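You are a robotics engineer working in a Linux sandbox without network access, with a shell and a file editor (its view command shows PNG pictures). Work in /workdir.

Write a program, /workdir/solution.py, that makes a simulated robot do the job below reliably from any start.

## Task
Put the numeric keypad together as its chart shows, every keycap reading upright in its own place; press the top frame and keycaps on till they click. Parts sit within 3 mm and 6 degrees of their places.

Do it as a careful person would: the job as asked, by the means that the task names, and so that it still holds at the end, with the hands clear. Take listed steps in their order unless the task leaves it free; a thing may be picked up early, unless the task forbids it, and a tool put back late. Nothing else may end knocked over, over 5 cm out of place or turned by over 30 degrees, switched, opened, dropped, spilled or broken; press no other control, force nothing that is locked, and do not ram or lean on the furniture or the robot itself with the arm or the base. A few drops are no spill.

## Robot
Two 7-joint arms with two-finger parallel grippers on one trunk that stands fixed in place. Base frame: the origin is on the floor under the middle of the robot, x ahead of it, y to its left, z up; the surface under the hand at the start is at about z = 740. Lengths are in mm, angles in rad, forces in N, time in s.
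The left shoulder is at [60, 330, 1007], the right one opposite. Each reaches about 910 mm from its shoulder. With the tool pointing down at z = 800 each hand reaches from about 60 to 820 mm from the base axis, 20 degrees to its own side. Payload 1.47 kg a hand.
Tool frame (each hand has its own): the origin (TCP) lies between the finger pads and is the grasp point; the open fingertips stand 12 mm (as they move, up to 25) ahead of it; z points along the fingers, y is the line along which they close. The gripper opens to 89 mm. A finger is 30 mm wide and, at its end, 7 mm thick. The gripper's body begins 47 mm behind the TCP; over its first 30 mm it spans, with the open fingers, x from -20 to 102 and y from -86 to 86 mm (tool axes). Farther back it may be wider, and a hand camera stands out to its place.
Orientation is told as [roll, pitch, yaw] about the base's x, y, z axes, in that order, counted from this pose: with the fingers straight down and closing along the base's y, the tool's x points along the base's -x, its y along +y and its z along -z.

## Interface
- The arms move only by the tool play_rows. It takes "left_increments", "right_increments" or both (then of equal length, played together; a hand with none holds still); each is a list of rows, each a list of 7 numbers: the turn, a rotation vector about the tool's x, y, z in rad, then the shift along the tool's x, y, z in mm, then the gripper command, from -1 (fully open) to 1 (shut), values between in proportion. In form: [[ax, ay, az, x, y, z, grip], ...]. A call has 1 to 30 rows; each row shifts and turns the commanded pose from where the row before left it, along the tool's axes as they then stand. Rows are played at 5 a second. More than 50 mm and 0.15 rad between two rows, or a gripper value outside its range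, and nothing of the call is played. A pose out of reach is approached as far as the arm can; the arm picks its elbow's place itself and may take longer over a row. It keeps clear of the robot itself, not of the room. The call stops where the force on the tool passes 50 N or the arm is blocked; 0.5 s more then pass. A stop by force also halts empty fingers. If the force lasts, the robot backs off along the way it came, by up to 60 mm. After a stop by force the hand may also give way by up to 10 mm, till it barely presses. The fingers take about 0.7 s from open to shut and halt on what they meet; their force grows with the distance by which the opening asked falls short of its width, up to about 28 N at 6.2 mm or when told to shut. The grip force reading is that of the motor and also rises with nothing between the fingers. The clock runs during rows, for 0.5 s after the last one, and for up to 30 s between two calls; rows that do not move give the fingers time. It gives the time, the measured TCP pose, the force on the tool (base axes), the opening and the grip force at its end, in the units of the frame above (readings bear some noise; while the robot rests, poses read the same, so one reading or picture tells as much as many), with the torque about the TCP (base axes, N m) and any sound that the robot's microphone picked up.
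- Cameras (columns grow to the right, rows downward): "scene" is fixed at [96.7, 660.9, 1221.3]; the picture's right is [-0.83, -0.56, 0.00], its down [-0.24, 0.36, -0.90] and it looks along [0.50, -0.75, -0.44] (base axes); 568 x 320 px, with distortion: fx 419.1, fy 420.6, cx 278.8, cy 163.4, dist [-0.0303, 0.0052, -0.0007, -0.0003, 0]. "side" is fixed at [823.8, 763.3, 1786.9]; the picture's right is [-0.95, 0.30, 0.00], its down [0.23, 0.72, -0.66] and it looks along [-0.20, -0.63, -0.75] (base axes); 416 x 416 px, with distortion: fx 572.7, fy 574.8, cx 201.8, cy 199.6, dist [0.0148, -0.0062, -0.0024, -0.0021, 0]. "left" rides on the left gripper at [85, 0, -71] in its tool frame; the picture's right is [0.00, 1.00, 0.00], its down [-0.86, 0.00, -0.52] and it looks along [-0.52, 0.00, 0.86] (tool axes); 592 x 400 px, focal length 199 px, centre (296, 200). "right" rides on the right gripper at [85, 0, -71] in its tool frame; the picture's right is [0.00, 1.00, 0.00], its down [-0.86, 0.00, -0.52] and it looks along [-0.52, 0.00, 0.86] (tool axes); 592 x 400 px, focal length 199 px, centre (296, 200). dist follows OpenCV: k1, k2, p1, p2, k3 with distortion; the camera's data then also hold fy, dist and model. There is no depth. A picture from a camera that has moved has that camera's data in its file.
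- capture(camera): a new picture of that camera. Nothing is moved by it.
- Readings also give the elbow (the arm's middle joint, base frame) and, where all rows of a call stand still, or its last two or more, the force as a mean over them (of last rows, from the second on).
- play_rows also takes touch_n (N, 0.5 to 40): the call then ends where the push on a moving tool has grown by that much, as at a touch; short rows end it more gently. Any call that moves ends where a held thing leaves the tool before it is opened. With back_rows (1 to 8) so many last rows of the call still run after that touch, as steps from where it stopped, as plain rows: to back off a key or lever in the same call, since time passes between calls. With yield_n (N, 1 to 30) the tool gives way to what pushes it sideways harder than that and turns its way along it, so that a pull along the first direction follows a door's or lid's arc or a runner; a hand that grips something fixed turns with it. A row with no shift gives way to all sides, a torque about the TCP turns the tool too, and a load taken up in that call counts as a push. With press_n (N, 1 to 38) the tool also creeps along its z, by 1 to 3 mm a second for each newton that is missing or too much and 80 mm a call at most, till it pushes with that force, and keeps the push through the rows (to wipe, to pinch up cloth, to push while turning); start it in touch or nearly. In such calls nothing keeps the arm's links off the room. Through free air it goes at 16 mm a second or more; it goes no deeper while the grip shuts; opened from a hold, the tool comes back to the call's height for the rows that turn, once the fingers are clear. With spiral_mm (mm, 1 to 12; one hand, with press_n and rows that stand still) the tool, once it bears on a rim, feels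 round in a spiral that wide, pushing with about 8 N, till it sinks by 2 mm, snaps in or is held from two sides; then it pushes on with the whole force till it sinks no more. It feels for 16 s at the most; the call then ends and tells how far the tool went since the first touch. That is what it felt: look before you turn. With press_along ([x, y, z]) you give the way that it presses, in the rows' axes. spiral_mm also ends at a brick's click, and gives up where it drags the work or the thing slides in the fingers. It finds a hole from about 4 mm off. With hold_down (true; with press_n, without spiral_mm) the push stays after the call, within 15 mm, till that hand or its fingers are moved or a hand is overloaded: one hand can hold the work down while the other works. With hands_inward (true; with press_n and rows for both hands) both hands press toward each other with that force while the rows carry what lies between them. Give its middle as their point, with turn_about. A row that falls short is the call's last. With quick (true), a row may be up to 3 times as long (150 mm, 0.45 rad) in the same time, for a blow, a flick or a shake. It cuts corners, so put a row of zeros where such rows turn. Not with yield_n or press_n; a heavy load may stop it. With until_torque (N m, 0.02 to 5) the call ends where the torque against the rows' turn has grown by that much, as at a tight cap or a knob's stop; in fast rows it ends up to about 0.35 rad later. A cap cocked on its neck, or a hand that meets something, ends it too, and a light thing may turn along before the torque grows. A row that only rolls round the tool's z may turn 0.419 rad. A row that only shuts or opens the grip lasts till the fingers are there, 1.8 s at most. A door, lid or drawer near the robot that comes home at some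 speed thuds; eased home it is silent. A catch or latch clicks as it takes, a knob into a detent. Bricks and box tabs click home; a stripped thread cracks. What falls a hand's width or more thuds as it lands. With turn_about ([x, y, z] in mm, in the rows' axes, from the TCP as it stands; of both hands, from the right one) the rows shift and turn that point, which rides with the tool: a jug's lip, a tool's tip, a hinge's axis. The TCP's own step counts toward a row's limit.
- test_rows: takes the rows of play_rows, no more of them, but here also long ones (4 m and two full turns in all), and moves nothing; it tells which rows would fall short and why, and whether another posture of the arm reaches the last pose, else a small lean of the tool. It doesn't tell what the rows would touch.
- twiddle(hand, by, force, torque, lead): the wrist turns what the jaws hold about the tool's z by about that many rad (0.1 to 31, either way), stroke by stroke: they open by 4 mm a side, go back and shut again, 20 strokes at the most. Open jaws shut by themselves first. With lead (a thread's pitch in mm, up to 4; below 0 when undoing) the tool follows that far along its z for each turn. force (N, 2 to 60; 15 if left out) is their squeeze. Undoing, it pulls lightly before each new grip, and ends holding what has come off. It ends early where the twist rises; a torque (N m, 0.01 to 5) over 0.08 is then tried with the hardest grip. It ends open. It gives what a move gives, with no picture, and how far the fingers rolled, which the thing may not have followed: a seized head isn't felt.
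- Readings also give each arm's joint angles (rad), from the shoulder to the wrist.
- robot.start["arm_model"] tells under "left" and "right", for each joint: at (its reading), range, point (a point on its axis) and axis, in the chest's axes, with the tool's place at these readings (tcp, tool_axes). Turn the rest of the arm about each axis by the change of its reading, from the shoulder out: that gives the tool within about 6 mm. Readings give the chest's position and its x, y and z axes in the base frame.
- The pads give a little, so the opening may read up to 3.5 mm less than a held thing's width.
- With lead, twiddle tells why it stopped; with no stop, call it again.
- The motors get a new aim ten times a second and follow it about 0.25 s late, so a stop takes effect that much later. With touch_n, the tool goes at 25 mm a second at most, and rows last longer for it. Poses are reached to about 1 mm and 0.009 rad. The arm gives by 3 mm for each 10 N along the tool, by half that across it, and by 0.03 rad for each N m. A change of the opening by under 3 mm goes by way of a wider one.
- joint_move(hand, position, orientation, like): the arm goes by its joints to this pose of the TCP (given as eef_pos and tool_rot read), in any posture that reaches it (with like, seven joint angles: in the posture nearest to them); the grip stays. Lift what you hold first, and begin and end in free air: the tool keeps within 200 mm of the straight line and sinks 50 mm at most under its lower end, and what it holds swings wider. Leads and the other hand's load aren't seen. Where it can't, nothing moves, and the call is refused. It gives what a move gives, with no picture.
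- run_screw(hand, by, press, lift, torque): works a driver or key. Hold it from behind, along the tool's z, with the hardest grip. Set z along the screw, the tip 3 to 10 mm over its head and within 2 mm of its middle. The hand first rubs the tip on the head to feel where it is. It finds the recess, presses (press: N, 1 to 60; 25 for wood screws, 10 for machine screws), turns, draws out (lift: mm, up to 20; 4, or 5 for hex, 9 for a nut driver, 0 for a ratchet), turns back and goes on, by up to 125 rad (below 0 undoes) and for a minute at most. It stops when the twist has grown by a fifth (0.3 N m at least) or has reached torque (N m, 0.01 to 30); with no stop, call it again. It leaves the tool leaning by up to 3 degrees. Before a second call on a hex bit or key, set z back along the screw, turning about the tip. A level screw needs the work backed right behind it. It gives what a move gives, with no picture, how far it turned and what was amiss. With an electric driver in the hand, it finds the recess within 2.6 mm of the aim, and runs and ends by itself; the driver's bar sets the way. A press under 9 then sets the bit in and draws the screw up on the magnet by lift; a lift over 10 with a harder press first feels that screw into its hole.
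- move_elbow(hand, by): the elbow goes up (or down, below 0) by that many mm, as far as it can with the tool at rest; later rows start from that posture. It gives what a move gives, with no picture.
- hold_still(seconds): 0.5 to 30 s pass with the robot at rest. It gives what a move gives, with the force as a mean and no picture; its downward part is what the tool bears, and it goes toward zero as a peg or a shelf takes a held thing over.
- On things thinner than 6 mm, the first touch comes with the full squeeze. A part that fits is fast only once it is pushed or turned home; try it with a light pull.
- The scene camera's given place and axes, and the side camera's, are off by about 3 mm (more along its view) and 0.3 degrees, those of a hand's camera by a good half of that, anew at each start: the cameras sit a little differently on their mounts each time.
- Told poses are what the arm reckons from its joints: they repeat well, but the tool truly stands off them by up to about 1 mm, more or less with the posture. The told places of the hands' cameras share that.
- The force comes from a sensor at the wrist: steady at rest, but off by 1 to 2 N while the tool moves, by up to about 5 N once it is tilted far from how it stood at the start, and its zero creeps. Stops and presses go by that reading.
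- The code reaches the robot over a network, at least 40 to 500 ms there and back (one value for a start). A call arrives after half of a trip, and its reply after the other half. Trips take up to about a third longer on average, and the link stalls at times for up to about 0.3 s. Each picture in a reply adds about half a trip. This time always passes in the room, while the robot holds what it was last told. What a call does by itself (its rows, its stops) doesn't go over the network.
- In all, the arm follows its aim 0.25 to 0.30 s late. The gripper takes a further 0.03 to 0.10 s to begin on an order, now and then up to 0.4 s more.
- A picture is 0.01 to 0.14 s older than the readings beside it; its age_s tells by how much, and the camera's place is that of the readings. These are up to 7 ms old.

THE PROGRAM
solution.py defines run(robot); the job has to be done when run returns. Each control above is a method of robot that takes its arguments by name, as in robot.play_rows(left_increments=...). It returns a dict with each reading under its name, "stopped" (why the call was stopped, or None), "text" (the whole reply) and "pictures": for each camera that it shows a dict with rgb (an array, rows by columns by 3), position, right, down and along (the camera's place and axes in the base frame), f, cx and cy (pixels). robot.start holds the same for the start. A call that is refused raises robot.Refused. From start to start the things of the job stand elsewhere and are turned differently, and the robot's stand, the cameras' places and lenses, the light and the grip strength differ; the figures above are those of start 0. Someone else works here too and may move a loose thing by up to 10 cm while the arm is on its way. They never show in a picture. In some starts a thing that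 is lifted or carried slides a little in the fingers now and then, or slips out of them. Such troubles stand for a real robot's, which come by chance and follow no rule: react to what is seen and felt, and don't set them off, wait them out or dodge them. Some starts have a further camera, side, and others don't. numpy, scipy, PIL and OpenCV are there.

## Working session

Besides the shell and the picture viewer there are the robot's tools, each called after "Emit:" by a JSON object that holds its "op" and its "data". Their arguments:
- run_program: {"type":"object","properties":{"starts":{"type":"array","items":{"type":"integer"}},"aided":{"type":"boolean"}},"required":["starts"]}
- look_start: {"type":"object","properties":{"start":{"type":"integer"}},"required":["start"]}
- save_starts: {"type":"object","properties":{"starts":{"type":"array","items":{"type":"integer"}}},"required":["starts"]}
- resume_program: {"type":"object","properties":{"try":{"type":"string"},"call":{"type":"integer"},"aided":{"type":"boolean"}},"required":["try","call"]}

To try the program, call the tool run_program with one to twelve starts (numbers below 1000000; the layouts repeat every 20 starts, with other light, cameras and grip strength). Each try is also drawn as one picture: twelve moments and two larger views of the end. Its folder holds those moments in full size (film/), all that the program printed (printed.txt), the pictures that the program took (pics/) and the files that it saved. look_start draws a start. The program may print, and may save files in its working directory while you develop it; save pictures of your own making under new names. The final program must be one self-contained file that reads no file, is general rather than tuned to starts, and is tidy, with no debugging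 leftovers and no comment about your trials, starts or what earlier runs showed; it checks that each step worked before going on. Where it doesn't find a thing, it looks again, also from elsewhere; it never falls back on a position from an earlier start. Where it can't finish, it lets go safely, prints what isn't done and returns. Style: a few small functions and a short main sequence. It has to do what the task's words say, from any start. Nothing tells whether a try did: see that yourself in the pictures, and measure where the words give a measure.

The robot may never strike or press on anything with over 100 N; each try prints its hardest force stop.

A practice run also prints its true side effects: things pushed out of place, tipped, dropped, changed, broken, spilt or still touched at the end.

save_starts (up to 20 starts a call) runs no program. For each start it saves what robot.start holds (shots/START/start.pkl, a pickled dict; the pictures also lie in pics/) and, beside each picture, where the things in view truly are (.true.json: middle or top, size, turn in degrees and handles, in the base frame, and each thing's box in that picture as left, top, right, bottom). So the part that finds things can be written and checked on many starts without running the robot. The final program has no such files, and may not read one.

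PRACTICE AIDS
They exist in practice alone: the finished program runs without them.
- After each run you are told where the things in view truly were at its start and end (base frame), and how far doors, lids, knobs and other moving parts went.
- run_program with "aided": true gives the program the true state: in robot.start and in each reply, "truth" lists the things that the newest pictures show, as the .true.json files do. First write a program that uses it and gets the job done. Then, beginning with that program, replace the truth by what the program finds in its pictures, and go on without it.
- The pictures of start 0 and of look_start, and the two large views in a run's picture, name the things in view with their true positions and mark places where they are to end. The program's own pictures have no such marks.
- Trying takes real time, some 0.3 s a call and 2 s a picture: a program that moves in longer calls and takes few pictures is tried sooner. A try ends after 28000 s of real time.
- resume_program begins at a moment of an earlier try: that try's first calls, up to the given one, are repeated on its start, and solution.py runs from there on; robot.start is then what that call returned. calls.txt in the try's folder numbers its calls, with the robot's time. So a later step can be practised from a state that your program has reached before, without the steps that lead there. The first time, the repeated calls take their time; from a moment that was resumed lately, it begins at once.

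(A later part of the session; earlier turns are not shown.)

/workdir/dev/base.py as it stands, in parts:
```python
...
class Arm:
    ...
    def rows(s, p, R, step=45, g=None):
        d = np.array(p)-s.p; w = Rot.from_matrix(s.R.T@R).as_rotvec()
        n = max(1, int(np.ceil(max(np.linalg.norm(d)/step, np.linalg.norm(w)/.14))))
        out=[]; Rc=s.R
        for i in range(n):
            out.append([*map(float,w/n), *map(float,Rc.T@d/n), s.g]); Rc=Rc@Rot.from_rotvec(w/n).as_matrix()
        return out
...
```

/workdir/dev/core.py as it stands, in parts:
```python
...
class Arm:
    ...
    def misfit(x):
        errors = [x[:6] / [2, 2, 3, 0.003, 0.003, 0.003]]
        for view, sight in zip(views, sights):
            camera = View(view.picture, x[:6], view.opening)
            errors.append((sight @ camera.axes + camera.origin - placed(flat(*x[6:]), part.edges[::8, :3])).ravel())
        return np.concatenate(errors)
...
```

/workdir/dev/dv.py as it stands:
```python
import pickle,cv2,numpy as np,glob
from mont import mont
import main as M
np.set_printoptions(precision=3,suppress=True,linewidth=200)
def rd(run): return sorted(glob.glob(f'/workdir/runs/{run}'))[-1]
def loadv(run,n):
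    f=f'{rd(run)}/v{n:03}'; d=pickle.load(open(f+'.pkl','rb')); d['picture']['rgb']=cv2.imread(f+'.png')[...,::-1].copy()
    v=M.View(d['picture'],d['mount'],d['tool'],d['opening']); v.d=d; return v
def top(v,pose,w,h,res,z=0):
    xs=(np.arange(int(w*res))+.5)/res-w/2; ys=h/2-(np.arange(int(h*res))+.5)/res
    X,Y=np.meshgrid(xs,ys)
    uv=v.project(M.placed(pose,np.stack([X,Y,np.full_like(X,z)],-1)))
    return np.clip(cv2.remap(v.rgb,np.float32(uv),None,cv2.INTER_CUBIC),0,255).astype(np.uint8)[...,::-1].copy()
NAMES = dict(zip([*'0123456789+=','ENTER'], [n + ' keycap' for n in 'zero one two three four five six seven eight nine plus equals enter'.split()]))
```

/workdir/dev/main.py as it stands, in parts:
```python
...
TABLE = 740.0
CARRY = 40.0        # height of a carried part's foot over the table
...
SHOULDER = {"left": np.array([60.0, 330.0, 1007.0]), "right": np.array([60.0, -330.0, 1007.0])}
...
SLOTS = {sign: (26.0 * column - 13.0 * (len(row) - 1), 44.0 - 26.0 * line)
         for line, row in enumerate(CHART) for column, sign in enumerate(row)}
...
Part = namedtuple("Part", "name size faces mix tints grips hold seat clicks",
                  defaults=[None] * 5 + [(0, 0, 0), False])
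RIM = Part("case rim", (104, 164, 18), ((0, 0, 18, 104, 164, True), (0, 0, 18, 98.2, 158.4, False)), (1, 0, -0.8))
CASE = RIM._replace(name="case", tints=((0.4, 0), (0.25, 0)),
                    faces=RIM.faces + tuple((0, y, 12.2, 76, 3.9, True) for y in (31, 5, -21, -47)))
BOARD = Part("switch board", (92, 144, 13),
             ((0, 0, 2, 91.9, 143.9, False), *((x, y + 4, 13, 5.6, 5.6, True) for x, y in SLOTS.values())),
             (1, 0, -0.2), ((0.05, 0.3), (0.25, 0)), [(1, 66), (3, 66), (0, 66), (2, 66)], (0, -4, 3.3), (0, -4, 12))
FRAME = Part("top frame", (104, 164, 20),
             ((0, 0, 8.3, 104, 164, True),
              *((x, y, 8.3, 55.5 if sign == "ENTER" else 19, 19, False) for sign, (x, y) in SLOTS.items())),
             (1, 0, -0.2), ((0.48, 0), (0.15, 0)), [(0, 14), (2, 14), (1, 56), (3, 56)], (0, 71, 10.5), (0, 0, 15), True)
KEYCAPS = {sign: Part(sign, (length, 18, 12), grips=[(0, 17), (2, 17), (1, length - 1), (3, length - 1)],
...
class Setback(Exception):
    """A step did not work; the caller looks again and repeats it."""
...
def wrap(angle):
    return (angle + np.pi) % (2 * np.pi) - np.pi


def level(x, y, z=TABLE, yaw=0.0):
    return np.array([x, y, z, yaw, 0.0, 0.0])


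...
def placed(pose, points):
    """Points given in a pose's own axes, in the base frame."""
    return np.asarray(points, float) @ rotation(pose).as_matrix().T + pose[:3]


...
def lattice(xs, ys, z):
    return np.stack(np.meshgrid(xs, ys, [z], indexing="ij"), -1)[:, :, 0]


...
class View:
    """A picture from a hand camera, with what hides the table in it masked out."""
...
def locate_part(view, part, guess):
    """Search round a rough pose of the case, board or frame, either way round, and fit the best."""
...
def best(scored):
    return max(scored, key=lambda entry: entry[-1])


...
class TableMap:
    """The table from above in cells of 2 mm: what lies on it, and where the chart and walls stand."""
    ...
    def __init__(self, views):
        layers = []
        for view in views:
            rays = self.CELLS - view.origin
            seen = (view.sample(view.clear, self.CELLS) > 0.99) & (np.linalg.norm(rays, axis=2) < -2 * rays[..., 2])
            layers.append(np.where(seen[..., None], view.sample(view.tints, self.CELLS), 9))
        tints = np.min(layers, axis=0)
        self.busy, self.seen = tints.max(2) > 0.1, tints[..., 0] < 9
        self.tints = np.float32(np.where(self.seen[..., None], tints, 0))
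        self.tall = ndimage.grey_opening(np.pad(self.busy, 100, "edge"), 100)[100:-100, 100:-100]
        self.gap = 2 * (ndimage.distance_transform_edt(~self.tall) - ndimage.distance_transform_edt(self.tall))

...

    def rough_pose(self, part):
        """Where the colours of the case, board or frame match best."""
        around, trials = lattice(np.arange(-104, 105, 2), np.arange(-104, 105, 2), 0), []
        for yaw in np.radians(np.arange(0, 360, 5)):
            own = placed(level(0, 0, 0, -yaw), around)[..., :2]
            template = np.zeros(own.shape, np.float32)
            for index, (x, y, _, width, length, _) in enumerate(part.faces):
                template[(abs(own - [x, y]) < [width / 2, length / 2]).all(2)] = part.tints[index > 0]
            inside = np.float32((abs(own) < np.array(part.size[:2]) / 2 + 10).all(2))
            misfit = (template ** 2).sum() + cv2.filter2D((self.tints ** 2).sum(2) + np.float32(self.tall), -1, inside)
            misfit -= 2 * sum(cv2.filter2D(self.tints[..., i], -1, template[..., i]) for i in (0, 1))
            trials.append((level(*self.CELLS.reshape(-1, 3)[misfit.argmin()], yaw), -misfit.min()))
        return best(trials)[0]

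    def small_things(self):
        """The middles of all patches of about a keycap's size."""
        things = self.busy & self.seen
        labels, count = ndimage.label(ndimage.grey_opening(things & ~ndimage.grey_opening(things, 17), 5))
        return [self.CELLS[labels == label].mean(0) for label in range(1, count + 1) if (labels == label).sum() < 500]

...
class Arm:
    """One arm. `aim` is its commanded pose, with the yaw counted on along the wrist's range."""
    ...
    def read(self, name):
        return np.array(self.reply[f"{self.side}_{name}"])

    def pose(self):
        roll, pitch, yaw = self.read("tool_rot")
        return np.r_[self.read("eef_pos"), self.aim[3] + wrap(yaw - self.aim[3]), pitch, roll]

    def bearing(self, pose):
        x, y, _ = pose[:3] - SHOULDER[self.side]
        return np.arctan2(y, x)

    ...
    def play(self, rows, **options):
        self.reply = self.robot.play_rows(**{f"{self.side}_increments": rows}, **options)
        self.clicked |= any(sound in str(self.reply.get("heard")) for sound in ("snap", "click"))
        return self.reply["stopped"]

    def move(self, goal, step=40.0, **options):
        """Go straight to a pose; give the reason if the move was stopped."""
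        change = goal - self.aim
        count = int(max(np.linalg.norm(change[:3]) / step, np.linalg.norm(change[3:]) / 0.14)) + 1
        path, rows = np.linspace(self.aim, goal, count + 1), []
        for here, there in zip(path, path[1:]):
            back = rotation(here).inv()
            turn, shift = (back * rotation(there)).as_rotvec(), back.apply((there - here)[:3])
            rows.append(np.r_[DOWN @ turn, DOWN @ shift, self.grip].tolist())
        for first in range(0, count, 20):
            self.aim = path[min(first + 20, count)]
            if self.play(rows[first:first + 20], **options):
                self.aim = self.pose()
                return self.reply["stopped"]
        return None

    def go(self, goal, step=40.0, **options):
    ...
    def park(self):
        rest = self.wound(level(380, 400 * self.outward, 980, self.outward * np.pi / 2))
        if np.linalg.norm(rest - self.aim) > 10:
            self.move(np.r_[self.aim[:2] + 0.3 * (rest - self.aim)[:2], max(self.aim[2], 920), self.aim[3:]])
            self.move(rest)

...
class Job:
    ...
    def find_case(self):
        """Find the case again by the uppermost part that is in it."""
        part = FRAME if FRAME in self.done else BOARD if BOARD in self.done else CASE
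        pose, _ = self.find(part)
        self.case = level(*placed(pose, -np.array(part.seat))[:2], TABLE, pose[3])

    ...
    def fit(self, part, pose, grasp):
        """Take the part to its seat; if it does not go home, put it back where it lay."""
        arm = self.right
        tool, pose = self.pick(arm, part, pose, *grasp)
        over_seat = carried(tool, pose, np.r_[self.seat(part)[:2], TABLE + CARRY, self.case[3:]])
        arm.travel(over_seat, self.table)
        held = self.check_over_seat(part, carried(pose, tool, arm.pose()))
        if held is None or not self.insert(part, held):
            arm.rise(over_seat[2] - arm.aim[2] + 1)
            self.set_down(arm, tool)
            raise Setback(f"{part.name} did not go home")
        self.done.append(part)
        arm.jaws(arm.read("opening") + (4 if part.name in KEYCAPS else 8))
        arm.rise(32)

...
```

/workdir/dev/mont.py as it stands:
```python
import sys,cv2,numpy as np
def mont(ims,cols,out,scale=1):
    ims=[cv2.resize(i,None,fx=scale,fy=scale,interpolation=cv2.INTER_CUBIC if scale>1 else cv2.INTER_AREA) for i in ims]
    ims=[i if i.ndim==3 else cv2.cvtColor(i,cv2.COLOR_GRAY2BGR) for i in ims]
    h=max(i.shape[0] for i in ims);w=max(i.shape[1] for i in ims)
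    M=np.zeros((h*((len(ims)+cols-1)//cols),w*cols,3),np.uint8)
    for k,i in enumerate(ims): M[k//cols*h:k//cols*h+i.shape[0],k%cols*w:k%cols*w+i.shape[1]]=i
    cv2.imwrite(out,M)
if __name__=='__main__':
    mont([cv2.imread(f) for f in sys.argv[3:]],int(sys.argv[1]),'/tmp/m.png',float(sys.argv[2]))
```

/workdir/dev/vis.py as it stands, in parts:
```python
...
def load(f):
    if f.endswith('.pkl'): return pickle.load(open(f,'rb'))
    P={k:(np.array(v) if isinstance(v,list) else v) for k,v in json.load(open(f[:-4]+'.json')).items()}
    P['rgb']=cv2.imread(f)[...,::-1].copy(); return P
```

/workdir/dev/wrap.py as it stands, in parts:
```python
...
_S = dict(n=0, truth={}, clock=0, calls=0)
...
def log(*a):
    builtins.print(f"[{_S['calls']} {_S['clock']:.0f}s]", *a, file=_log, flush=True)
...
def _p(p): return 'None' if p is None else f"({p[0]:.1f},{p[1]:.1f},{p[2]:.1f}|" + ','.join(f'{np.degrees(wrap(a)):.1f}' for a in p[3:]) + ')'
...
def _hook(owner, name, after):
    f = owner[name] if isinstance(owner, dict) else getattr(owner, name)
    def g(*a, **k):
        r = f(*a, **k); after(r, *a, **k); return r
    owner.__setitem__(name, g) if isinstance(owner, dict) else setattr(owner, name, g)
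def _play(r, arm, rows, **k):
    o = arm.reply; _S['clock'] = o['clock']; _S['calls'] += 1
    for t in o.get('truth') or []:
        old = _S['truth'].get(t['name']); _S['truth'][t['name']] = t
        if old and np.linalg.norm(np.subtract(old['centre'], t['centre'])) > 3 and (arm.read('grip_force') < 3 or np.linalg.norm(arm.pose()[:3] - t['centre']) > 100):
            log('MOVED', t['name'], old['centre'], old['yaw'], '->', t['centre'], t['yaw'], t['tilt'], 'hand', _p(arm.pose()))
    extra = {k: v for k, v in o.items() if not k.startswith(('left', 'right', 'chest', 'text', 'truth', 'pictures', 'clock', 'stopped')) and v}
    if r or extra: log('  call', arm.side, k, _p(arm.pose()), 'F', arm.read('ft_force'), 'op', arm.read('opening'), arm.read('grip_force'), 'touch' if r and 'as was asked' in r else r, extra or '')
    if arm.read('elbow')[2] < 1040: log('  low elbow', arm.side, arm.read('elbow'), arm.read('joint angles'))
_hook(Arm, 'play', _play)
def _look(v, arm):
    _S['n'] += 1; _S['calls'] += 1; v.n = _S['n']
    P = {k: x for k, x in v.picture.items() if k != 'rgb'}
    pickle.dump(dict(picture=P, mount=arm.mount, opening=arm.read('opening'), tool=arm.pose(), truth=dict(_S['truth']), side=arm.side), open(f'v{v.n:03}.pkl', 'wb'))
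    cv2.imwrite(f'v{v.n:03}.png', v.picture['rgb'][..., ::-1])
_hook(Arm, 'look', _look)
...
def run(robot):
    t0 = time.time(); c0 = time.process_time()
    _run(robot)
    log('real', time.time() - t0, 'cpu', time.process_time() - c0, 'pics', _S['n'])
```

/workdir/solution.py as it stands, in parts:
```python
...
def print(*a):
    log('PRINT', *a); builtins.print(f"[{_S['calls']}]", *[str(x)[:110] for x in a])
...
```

View /tmp/m.png

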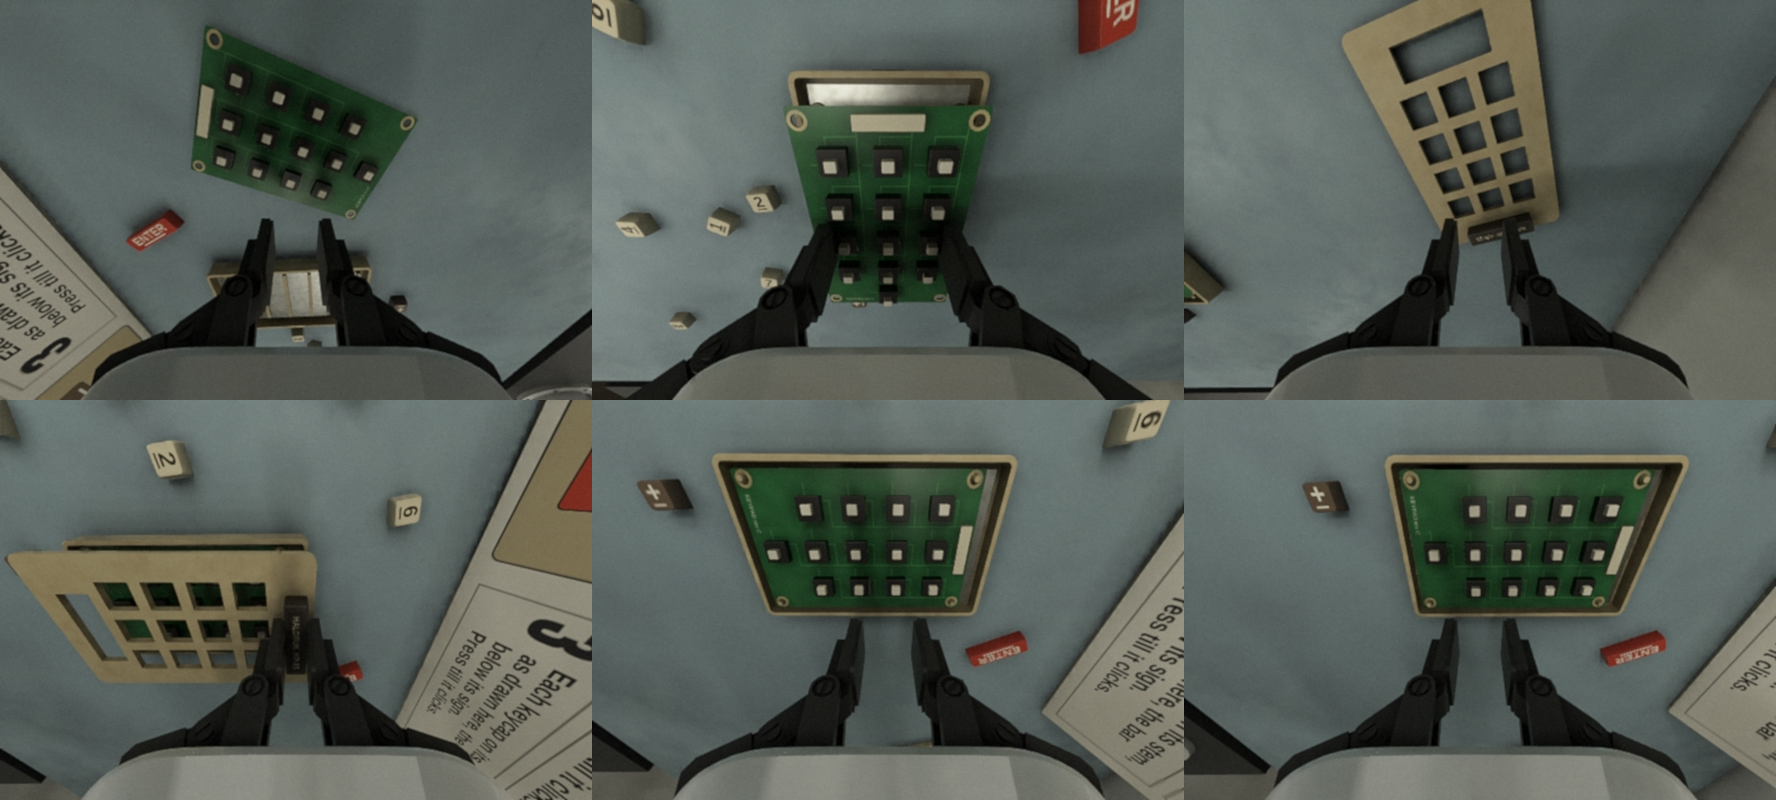

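View /workdir/runs/009_start0/film.png

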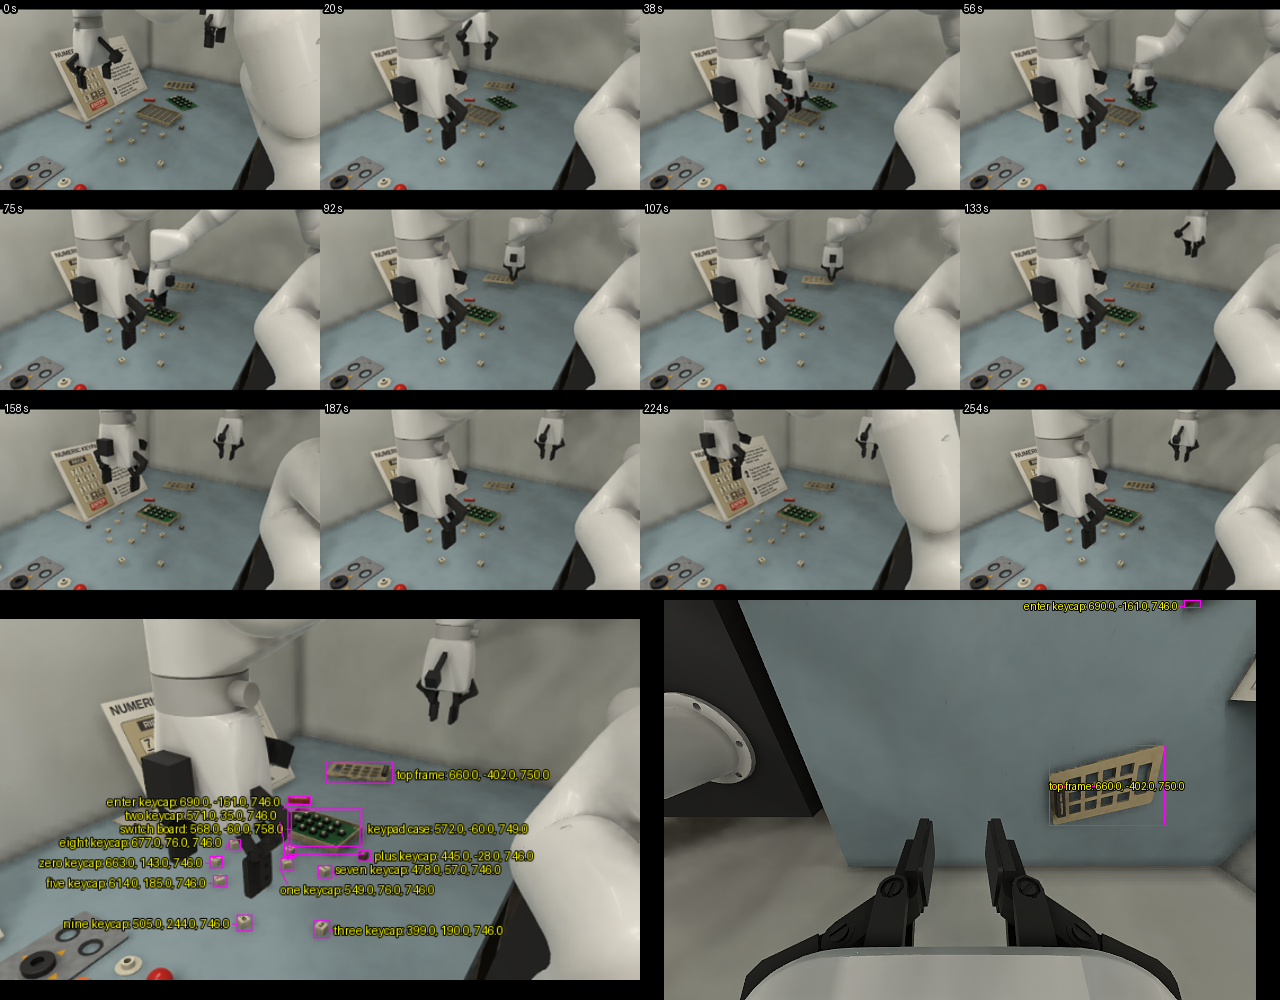

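```bash
cd /workdir/runs/009_start0; sed -n 68,76p calls.txt | cut -c1-300; ls film; cd /workdir/dev; python3 mont.py 2 1.2 ../runs/009_start0/map{1,2}.png
```

```text
68 115.8 s play_rows
69 116.9 s play_rows
70 117.8 s play_rows
71 119.1 s play_rows
72 124.4 s play_rows
73 126.7 s play_rows
74 127.6 s play_rows
75 127.8 s capture
76 130.0 s play_rows
00_0s.png
01_20s.png
02_38s.png
03_56s.png
04_75s.png
05_92s.png
06_107s.png
07_133s.png
08_158s.png
09_187s.png
10_224s.png
11_254s.png
```

View /tmp/m.png

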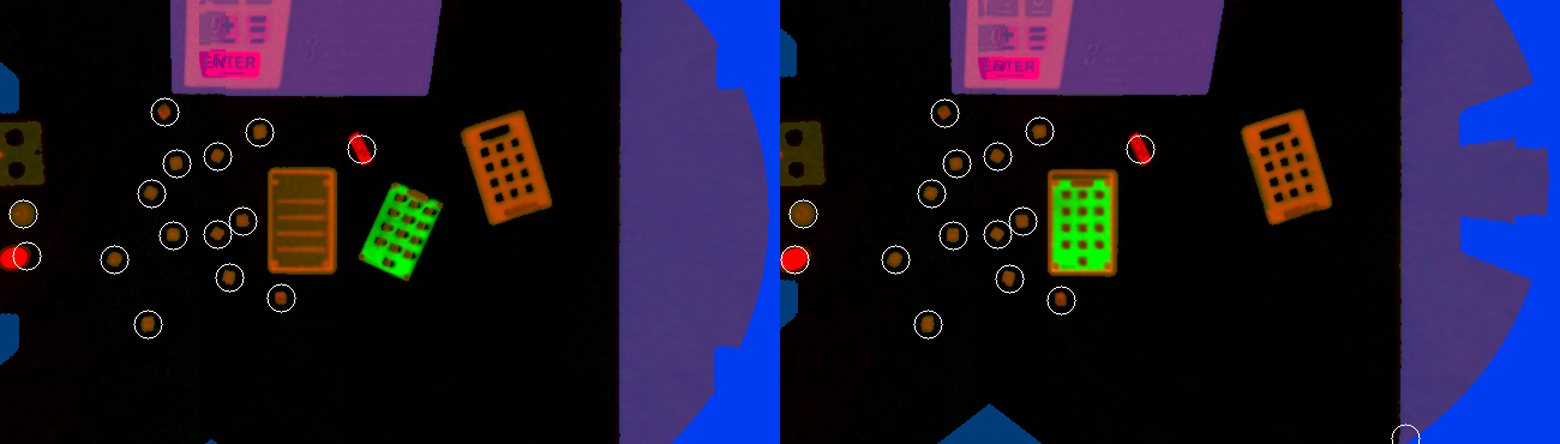

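```bash
cd /workdir/dev; cat > e10.py <<'E'
np.set_printoptions(precision=2, suppress=True, linewidth=200)
def run(robot):
    j=Job(robot); j.left.park(); a=j.right
    print([ (q['range']) for q in robot.start['arm_model']['right']['joints']] if 'joints' in robot.start['arm_model']['right'] else robot.start['arm_model']['right'])
    def show(t):
        p=a.pose(); e=a.read('elbow')-SHOULDER['right']; b=a.bearing(p)
        print(t,p[:3].round(),'tw %.2f'%(p[3]-b),'side %.0f'%(-e[0]*np.sin(b)+e[1]*np.cos(b)),a.read('elbow').round(),a.read('joint angles'),a.reply['stopped'] or '', a.reply['clock'])
    show('start')
    p=level(560,-150,830); b=a.bearing(p)
    for tw in (5.3,4.2,3.1,2,1,0.5,1,3.1,5.3,5.8,5.3,1,5.3,3.1):
        p[3]=b+tw; a.move(p.copy()); show('turn')
    for q in ((450,100),(600,-450),(400,-400),(650,0),(400,-100),(600,-450)):
        p=level(*q,830); p[3]=a.bearing(p)+3.1; a.move(p); show('move')
    a.reply=robot.move_elbow(hand='right',by=100); show('elbow'); print(a.reply['text'][:300])
    for q in ((450,100),(600,-450),(400,-400),(650,0)):
        p=level(*q,830); p[3]=a.bearing(p)+3.1; a.move(p); show('move')
    p=level(560,-150,830); b=a.bearing(p)
    for tw in (1,5.3,0.3,6,3.1):
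        p[3]=b+tw; a.move(p.copy()); show('turn')
        a.reply=robot.move_elbow(hand='right',by=100); show('elbow')
E
cat main.py e10.py > ../solution.py
```

```text
(no output)
```

Emit:
{"op": "run_program", "data": {"starts": [4], "aided": true}}

```text
start 4: the program ran to its end; ended at 120 s after 44 calls; force stops 0; side effects: none; picture: runs/010_start4/film.png
truly, at the start (base frame, mm): keypad case middle [411.0, -314.0, 749.0], turned 83.0 degrees; switch board middle [667.0, -405.0, 746.0], turned 119.0 degrees; top frame middle [638.0, -587.0, 750.0], turned 61.0 degrees; seven keycap middle [753.0, -166.0, 746.0], turned -176.0 degrees; eight keycap middle [563.0, 52.0, 746.0], turned 140.0 degrees; nine keycap middle [493.0, -52.0, 746.0], turned 44.0 degrees; four keycap middle [688.0, 103.0, 746.0], turned -75.0 degrees; five keycap middle [663.0, -186.0, 746.0], turned -117.0 degrees; six keycap middle [712.0, -168.0, 746.0], turned 66.0 degrees; one keycap middle [475.0, -212.0, 746.0], turned 13.0 degrees; two keycap middle [608.0, -135.0, 746.0], turned -5.0 degrees; three keycap middle [737.0, -266.0, 746.0], turned 158.0 degrees; zero keycap middle [819.0, 21.0, 746.0], turned 37.0 degrees; plus keycap middle [474.0, -124.0, 746.0], turned -107.0 degrees; equals keycap middle [554.0, -165.0, 746.0], turned -142.0 degrees; enter keycap middle [675.0, -57.0, 746.0], turned 151.0 degrees
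truly, at the end (base frame, mm): keypad case middle [411.0, -314.0, 749.0], turned 83.0 degrees; switch board middle [667.0, -405.0, 746.0], turned 119.0 degrees; top frame middle [638.0, -587.0, 750.0], turned 61.0 degrees; seven keycap middle [753.0, -166.0, 746.0], turned -176.0 degrees; eight keycap middle [563.0, 52.0, 746.0], turned 140.0 degrees; nine keycap middle [493.0, -52.0, 746.0], turned 44.0 degrees; four keycap middle [688.0, 103.0, 746.0], turned -75.0 degrees; five keycap middle [663.0, -186.0, 746.0], turned -117.0 degrees; six keycap middle [712.0, -168.0, 746.0], turned 66.0 degrees; one keycap middle [475.0, -212.0, 746.0], turned 13.0 degrees; two keycap middle [608.0, -135.0, 746.0], turned -5.0 degrees; three keycap middle [737.0, -266.0, 746.0], turned 158.0 degrees; zero keycap middle [819.0, 21.0, 746.0], turned 37.0 degrees; plus keycap middle [474.0, -124.0, 746.0], turned -107.0 degrees; equals keycap middle [554.0, -165.0, 746.0], turned -142.0 degrees; enter keycap middle [675.0, -57.0, 746.0], turned 151.0 degrees
 side 176 [ 274. -197. 1166.] [ 0.76  0.94 -1.25  1.8   0.98  1.19 -0.56]  53.5
move [ 399. -400.  830.] tw 3.09 side 213 [ 112. -123. 1215.] [ 1.57  0.82 -1.76  2.59  0.99  1.03 -0.68]  55.3
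move [650.  -1. 830.] tw 3.10 side 102 [ 239. -113. 1104.] [ 1.04  1.15 -1.07  1.11  0.96  1.36 -0.35]  59.1
move [ 400. -100.  831.] tw 3.10 side 194 [   7. -131. 1222.] [ 2.09  0.74 -1.55  2.37  0.93  1.01 -0.63]  61.9
move [ 599. -450.  830.] tw 3.10 side 175 [ 272. -198. 1169.] [ 0.76  0.93 -1.24  1.8   0.96  1.18 -0.55]  64.8
elbow [ 599. -450.  830.] tw 3.10 side 56 [ 240. -313. 1243.] [ 0.24  0.49 -0.51  1.86  0.3   0.87 -0.16]  66.3
clock: 66.3
left_eef_pos: [379.8, 399.6, 979.6]
left_tool_rot: [0.0, 0.005, 1.569]
left_ft_force: [0.0, -0.5, 0.2]
left_torque: [0.07, 0.01, 0.01]
left_opening: 88.8
left_grip_force: 0.0
left_joint angles: [-0.031, -0.506, -0.161, 2.471, -0.079, 1.173, -1.714]
left_elbow: [-37.0, 334.9, 1288.1]
righ
move [451.  99. 830.] tw 3.10 side 8 [ 183. -183. 1235.] [ 0.89  0.52 -0.07  1.74  0.04  0.89  0.01]  70.7
move [ 600. -452.  830.] tw 3.10 side 51 [ 239. -318. 1244.] [ 0.2   0.49 -0.47  1.86  0.28  0.86 -0.15]  74.5
move [ 399. -400.  830.] tw 3.10 side -30 [  55. -359. 1303.] [ 0.31 -0.2  -0.53  2.67 -0.17  0.65  0.17]  76.3
move [650.  -1. 829.] tw 3.10 side 15 [ 278. -191. 1154.] [ 0.6   0.88 -0.15  1.14  0.13  1.14 -0.02]  79.3
turn [ 560. -150.  829.] tw 1.00 side 70 [ 183. -211. 1251.] [ 0.96  0.46 -0.67  1.96  0.38  0.84  1.89]  84.1
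elbow [ 560. -150.  830.] tw 1.00 side 55 [ 188. -225. 1255.] [ 0.85  0.43 -0.55  1.97  0.3   0.82  1.94]  85.1
turn [ 560. -150.  830.] tw 5.30 side -19 [ 213. -295. 1260.] [ 0.15  0.38  0.21  1.97 -0.11  0.8  -2.08]  92.5
elbow [ 560. -150.  830.] tw 5.30 side -19 [ 213. -295. 1260.] [ 0.15  0.38  0.21  1.97 -0.11  0.8  -2.08]  93.4
turn [ 559. -150.  830.] tw 0.29 side 65 [ 185. -216. 1252.] [ 0.92  0.45 -0.63  1.96  0.36  0.84  2.6 ]  101.8
elbow [ 559. -150.  830.] tw 0.30 side 40 [ 193. -239. 1257.] [ 0.73  0.41 -0.42  1.97  0.22  0.81  2.69]  102.9
turn [ 559. -150.  830.] tw 6.00 side -52 [ 225. -326. 1255.] [-0.14  0.43  0.53  1.96 -0.29  0.82 -2.66]  112.9
elbow [ 559. -149.  830.] tw 6.00 side -8 [ 209. -285. 1260.] [ 0.26  0.38  0.09  1.97 -0.04  0.8  -2.83]  114.1
turn [ 560. -150.  830.] tw 3.10 side 33 [ 196. -246. 1258.] [ 0.67  0.4  -0.35  1.97  0.18  0.81 -0.09]  119.5
elbow [ 560. -150.  830.] tw 3.10 side 33 [ 196. -246. 1258.] [ 0.67  0.4  -0.34  1.97  0.18  0.81 -0.09]  120.4
```

```bash
cd /workdir/runs/010_start4; head -19 printed.txt | cut -c1-400
```

```text
{'at': [1.28788, -0.77981, -0.7018, 2.14675, -0.47351, 1.63328, -2.42688], 'range': [[-3.05433, 3.05433], [-2.02458, 2.05949], [-3.05433, 3.05433], [-0.05236, 3.15905], [-3.05433, 3.05433], [-1.65806, 3.10669], [-3.05433, 3.05433]], 'point': [[60.0, -330.0, 0.0], [60.0, -330.0, 0.0], [2.5, -527.8, 208.3], [43.0, -509.9, 236.5], [321.0, -315.5, 327.0], [321.0, -315.5, 327.0], [378.6, -265.7, 230.1]
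start [ 379. -266. 1087.] tw 6.08 side -173 [  43. -510. 1244.] [ 1.29 -0.78 -0.7   2.15 -0.47  1.63 -2.43]  0.0
turn [ 559. -151.  829.] tw 5.30 side 115 [ 171. -168. 1231.] [ 1.19  0.6  -0.95  1.94  0.62  0.93 -2.57]  6.8
turn [ 560. -151.  830.] tw 4.20 side 152 [ 159. -133. 1207.] [ 1.32  0.75 -1.15  1.92  0.81  1.03 -1.58]  9.0
turn [ 560. -150.  830.] tw 3.10 side 181 [ 151. -105. 1179.] [ 1.4   0.89 -1.28  1.9   0.96  1.14 -0.56]  11.2
turn [ 560. -151.  830.] tw 2.00 side 204 [ 147.  -82. 1148.] [ 1.43  1.04 -1.39  1.89  1.09  1.26  0.47]  13.4
turn [ 560. -151.  830.] tw 1.00 side 217 [ 145.  -69. 1123.] [ 1.45  1.15 -1.46  1.88  1.18  1.35  1.44]  15.6
turn [ 560. -151.  830.] tw 0.50 side 221 [ 145.  -65. 1112.] [ 1.45  1.19 -1.49  1.87  1.22  1.39  1.92]  17.0
turn [ 560. -151.  830.] tw 1.01 side 216 [ 145.  -70. 1125.] [ 1.45  1.14 -1.46  1.88  1.18  1.34  1.43]  18.4
turn [ 560. -150.  830.] tw 3.10 side 183 [ 152. -103. 1177.] [ 1.39  0.9  -1.28  1.89  0.97  1.15 -0.57]  22.2
turn [ 560. -151.  830.] tw 5.30 side 118 [ 169. -165. 1230.] [ 1.21  0.61 -0.98  1.93  0.63  0.94 -2.58]  26.0
turn [ 560. -150.  829.] tw 5.80 side 94 [ 176. -188. 1241.] [ 1.1   0.53 -0.83  1.95  0.5   0.88 -3.  ]  27.7
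turn [ 560. -150.  830.] tw 5.30 side 109 [ 171. -174. 1235.] [ 1.17  0.58 -0.92  1.94  0.58  0.92 -2.55]  29.1
turn [ 560. -151.  831.] tw 1.00 side 213 [ 146.  -73. 1130.] [ 1.44  1.11 -1.45  1.88  1.16  1.33  1.44]  36.5
turn [ 560. -150.  830.] tw 5.30 side 109 [ 171. -174. 1235.] [ 1.18  0.58 -0.93  1.94  0.58  0.91 -2.56]  44.0
turn [ 560. -151.  830.] tw 3.10 side 176 [ 153. -110. 1184.] [ 1.38  0.87 -1.25  1.9   0.93  1.12 -0.56]  47.9
move [450.  99. 830.] tw 3.10 side 154 [  79.  -81. 1170.] [ 1.69  0.91 -1.13  1.68  0.89  1.16 -0.48]  49.9
move [ 600. -450.  829.] tw 3.10 side 176 [ 274. -197. 1166.] [ 0.76  0.94 -1.25  1.8   0.98  1.19 -0.56]  53.5
move [ 399. -400.  830.] tw 3.09 side 213 [ 112. -123. 1215.] [ 1.57  0.82 -1.76  2.59  0.99  1.03 -0.68]  55.3
```

```bash
cd /workdir/dev; cat > ed.py <<'E'
def edit(*pairs,f='main.py'):
    s=open(f).read()
    for a,b in pairs:
        assert s.count(a)==1,(s.count(a),a)
        s=s.replace(a,b)
    open(f,'w').write(s)
E
python3 - <<'E'
from ed import edit
edit(('''            misfit = (template ** 2).sum() + cv2.filter2D((self.tints ** 2).sum(2) + np.float32(self.tall), -1, inside)
            misfit -= 2 * sum(cv2.filter2D(self.tints[..., i], -1, template[..., i]) for i in (0, 1))
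            trials.append((level(*self.CELLS.reshape(-1, 3)[misfit.argmin()], yaw), -misfit.min()))
''','''            power = cv2.filter2D((self.tints ** 2).sum(2) + np.float32(self.tall) / 20, -1, inside) + 10
            match = sum(cv2.filter2D(self.tints[..., i], -1, template[..., i]) for i in (0, 1))
            match /= np.sqrt(power * (template ** 2).sum())
            trials.append((level(*self.CELLS.reshape(-1, 3)[match.argmax()], yaw), match.max()))
'''),
('''[(0, 14), (2, 14), (1, 56), (3, 56)]''','''[(0, 14), (2, 14)]'''),
('''FRAME = Part("top''','''FILLED_CASE = RIM._replace(name="case with the board", tints=((0.4, 0), (0.1, 0.3)),
                           faces=RIM.faces + tuple((x, y, 25, 5.6, 5.6, True) for x, y in SLOTS.values()))
FRAME = Part("top'''),
('''else BOARD if BOARD in self.done else CASE''','''else FILLED_CASE if BOARD in self.done else CASE'''),
('''        for first in range(0, count, 20):
            self.aim = path[min(first + 20, count)]
            if self.play(rows[first:first + 20], **options):
                self.aim = self.pose()
                return self.reply["stopped"]
        return None
''','''        for first in range(0, count, 10):
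            if step > 20:
                self.tuck_elbow()
            self.aim = path[min(first + 10, count)]
            if self.play(rows[first:first + 10], **options):
                self.aim = self.pose()
                return self.reply["stopped"]
        return None

    def tuck_elbow(self):
        """Raise the elbow if it has drifted to one side, where the wall or the trunk is."""
        x, y, _ = self.read("elbow") - SHOULDER[self.side]
        if abs(y * np.cos(self.bearing(self.aim)) - x * np.sin(self.bearing(self.aim))) > 70:
            self.reply = self.robot.move_elbow(hand=self.side, by=150)
'''),
('''level(380, 400 * self.outward, 980, self.outward * np.pi / 2)''','''level(540, 390 * self.outward, 1000, self.outward * np.pi / 2)'''),
('''TABLE + CARRY, self.case[3:]]''','''TABLE + (100 if part is FRAME else CARRY), self.case[3:]]'''),
)
edit(("'clock', 'stopped'))","'clock', 'stop'))"),
("if arm.read('elbow')[2] < 1040: log('  low elbow', arm.side,","if arm.read('elbow')[2] < 1040 or not 130 < abs(arm.read('elbow')[1]) < 450: log('  elbow', arm.side, _p(arm.pose()),"),
("_hook(Arm, 'play', _play)","""_hook(Arm, 'play', _play)
_te = Arm.tuck_elbow
def _tuck(arm):
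    o = arm.reply; _te(arm)
    if arm.reply is not o: _S['calls'] += 1; _S['tucks'] = _S.get('tucks', 0) + 1
Arm.tuck_elbow = _tuck"""),
("'pics', _S['n'])","'pics', _S['n'], 'tucks', _S.get('tucks'))"),f='wrap.py')
E
cat > t7.py <<'E'
from dv import *; import time,sys
def old(f):
    d=pickle.load(open(f,'rb')); v=M.View(d['picture'],d['mount'],np.r_[d['tcp'],0],d['opening']); v.d=d; return v
b=M.best; sc=[]
def bb(x): r=b(x); sc.append(r[-1]); return r
M.best=bb
for d in sorted(glob.glob('../runs/008*')):
    vs=[old(f'{d}/s{k}.pkl') for k in range(6)]; T=M.TableMap(vs)
    for part,t in zip((M.CASE,M.BOARD,M.FRAME),vs[0].d['truth']):
        p=T.rough_pose(part); print(part.name,p[:2]-t['centre'][:2],round(np.degrees(M.wrap(p[3]-np.radians(t['yaw'])))),sc[-1])
T=M.TableMap([loadv('009*',n) for n in (1,2,3,4)])
for part in (M.CASE,M.BOARD,M.FRAME): print(T.rough_pose(part),sc[-1])
T=M.TableMap([loadv('009*',n) for n in (12,13,14,15)])
for part in (M.CASE,M.FILLED_CASE,M.FRAME): print(T.rough_pose(part),sc[-1])
E
python3 t7.py; cat main.py wrap.py > ../solution.py
```

```text
case [ 2. -1.] -180 0.9105975
switch board [ 0. -1.] 0 0.819077
top frame [ 3. -2.] -1 0.93742204
case [-3. -1.] -1 0.92232394
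switch board [1. 2.] 1 0.7907698
top frame [ 0. -3.] 0 0.92988014
case [-3. -2.] 2 0.9133959
switch board [-1. -1.] 1 0.7918286
top frame [ 0. -7.] -1 0.927644
case [ 6. -7.] 2 0.89737684
switch board [ 0. -1.] -1 0.6401548
top frame [ 1. -4.] -1 0.9374161
[ 660.   -406.    740.      1.92    0.      0.  ] 0.8786278
[ 554.    -230.     740.       4.276    0.       0.   ] 0.8222879
[ 660.   -406.    740.      1.92    0.      0.  ] 0.9291853
[ 662.    -406.     740.       1.833    0.       0.   ] 0.875546
[564.    -64.    740.      1.571   0.      0.   ] 0.8083024
[ 662.    -406.     740.       1.833    0.       0.   ] 0.92735916
```

```bash
cd /workdir/dev; python3 - <<'E'
from ed import edit
import re
s=open('main.py').read()
a=s.index('    def rough_pose(self, part):'); b=s.index('    def small_things')
s=s[:a]+'''    def colour_match(self, part, yaw):
        """For each cell, how well the colours round it agree with the part at this yaw."""
        own = placed(level(0, 0, 0, -yaw), lattice(np.arange(-104, 105, 2), np.arange(-104, 105, 2), 0))[..., :2]
        template = np.zeros(own.shape, np.float32)
        for index, (x, y, _, width, length, _) in enumerate(part.faces):
            template[(abs(own - [x, y]) < [width / 2, length / 2]).all(2)] = part.tints[index > 0]
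        inside = np.float32((abs(own) < np.array(part.size[:2]) / 2 + 10).all(2))
        power = cv2.filter2D((self.tints ** 2).sum(2) + np.float32(self.tall) / 20, -1, inside) + 10
        match = sum(cv2.filter2D(self.tints[..., i], -1, template[..., i]) for i in (0, 1))
        return match / np.sqrt(power * (template ** 2).sum())

    def rough_pose(self, part):
        """Of the three places whose colours suit the part best, the pose where its edges show best."""
        yaws, fits = np.radians(np.arange(0, 360, 8)), []
        match = np.array([self.colour_match(part, yaw) for yaw in yaws])
        for _ in range(3):
            turn, *cell = np.unravel_index(match.argmax(), match.shape)
            spot = self.CELLS[tuple(cell)]
            match[:, np.linalg.norm(self.CELLS - spot, axis=2) < 100] = 0
            nearest = sorted(self.views, key=lambda view: np.linalg.norm(view.origin - spot))[:2]
            fits += [locate_part(view, part, level(*spot, yaws[turn])) for view in nearest]
        pose, _ = best(fits)
        return level(*pose[:2], TABLE, pose[3])

'''+s[b:]
s=s.replace('''        layers = []
        for view in views:''','''        self.views, layers = views, []
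        for view in views:''')
open('main.py','w').write(s)
E
cat > t7.py <<'E'
from dv import *; import time,sys
def old(f):
    d=pickle.load(open(f,'rb')); v=M.View(d['picture'],d['mount'],np.r_[d['tcp'],0],d['opening']); v.d=d; return v
b=M.best; sc=[]
def bb(x): r=b(x); sc.append(np.array([q[-1] for q in x])); return r
M.best=bb
for d in sorted(glob.glob('../runs/008*')):
    vs=[old(f'{d}/s{k}.pkl') for k in range(6)]; T=M.TableMap(vs)
    for part,t in zip((M.CASE,M.BOARD,M.FRAME),vs[0].d['truth']):
        t0=time.time();p=T.rough_pose(part); print(part.name,p[:2]-t['centre'][:2],round(np.degrees(M.wrap(p[3]-np.radians(t['yaw'])))),sc[-1],time.time()-t0)
T=M.TableMap([loadv('009*',n) for n in (1,2,3,4)])
for part in (M.CASE,M.BOARD,M.FRAME): print(T.rough_pose(part),sc[-1])
T=M.TableMap([loadv('009*',n) for n in (12,13,14,15)])
for part in (M.CASE,M.FILLED_CASE,M.FRAME): print(T.rough_pose(part),sc[-1])
E
python3 t7.py
```

```text
case [2.034 2.028] 0 [0.845 1.    0.465 0.366 0.292 0.429] 3.918236494064331
switch board [ 2.226 -1.101] 0 [0.938 0.8   0.233 0.    0.092 0.097] 3.4573440551757812
top frame [ 0.778 -0.381] 0 [0.985 0.928 0.301 0.506 0.412 0.5  ] 4.10201621055603
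case [-1.551  1.427] 0 [0.854 0.99  0.465 0.421 0.2   0.233] 4.621530532836914
switch board [-0.694  1.794] 0 [0.967 0.967 0.223 0.202 0.171 0.267] 3.2653868198394775
top frame [0.128 2.547] 0 [0.99  1.    0.409 0.292 0.206 0.261] 4.423279523849487
case [-0.07  -0.531] -1 [0.919 0.657 0.465 0.407 0.204 0.174] 4.1558427810668945
switch board [-0.594 -0.838] -1 [0.926 0.908 0.255 0.234 0.122 0.106] 3.4913840293884277
top frame [-1.365 -0.17 ] 0 [1.    0.956 0.342 0.424 0.181 0.239] 4.098479270935059
case [0.672 1.554] 0 [0.767 0.    0.465 0.446 0.158 0.   ] 3.6598141193389893
switch board [1.99  1.757] 0 [0.851 0.939 0.1   0.234 0.142 0.125] 3.0558910369873047
top frame [0.556 0.341] 0 [0.979 0.985 0.314 0.    0.238 0.25 ] 3.769191265106201
[571.535 -60.448 740.      4.707   0.      0.   ] [0.346 0.465 0.791 0.    0.271 0.328]
[ 554.067 -228.804  740.       4.282    0.       0.   ] [0.    0.936 0.    0.136 0.    0.267]
[ 658.398 -402.777  740.       1.874    0.       0.   ] [0.948 0.918 0.395 0.    0.232 0.347]
[ 660.401 -402.326  740.       8.151    0.       0.   ] [0.233 0.416 0.229 0.321 0.279 0.   ]
[572.297 -59.493 740.      4.71    0.      0.   ] [0.669 0.    0.162 0.    0.135 0.   ]
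[ 659.316 -401.8    740.       1.87     0.       0.   ] [0.928 0.951 0.238 0.    0.337 0.386]
```

```bash
cd /workdir/dev; python3 - <<'E'
from ed import edit
edit(('''        if score < 0.5:
            raise Setback(f"the {part.name} is not''','''        if score < 0.6:
            raise Setback(f"the {part.name} is not'''))
E
cat main.py wrap.py > ../solution.py
```

```text
(no output)
```

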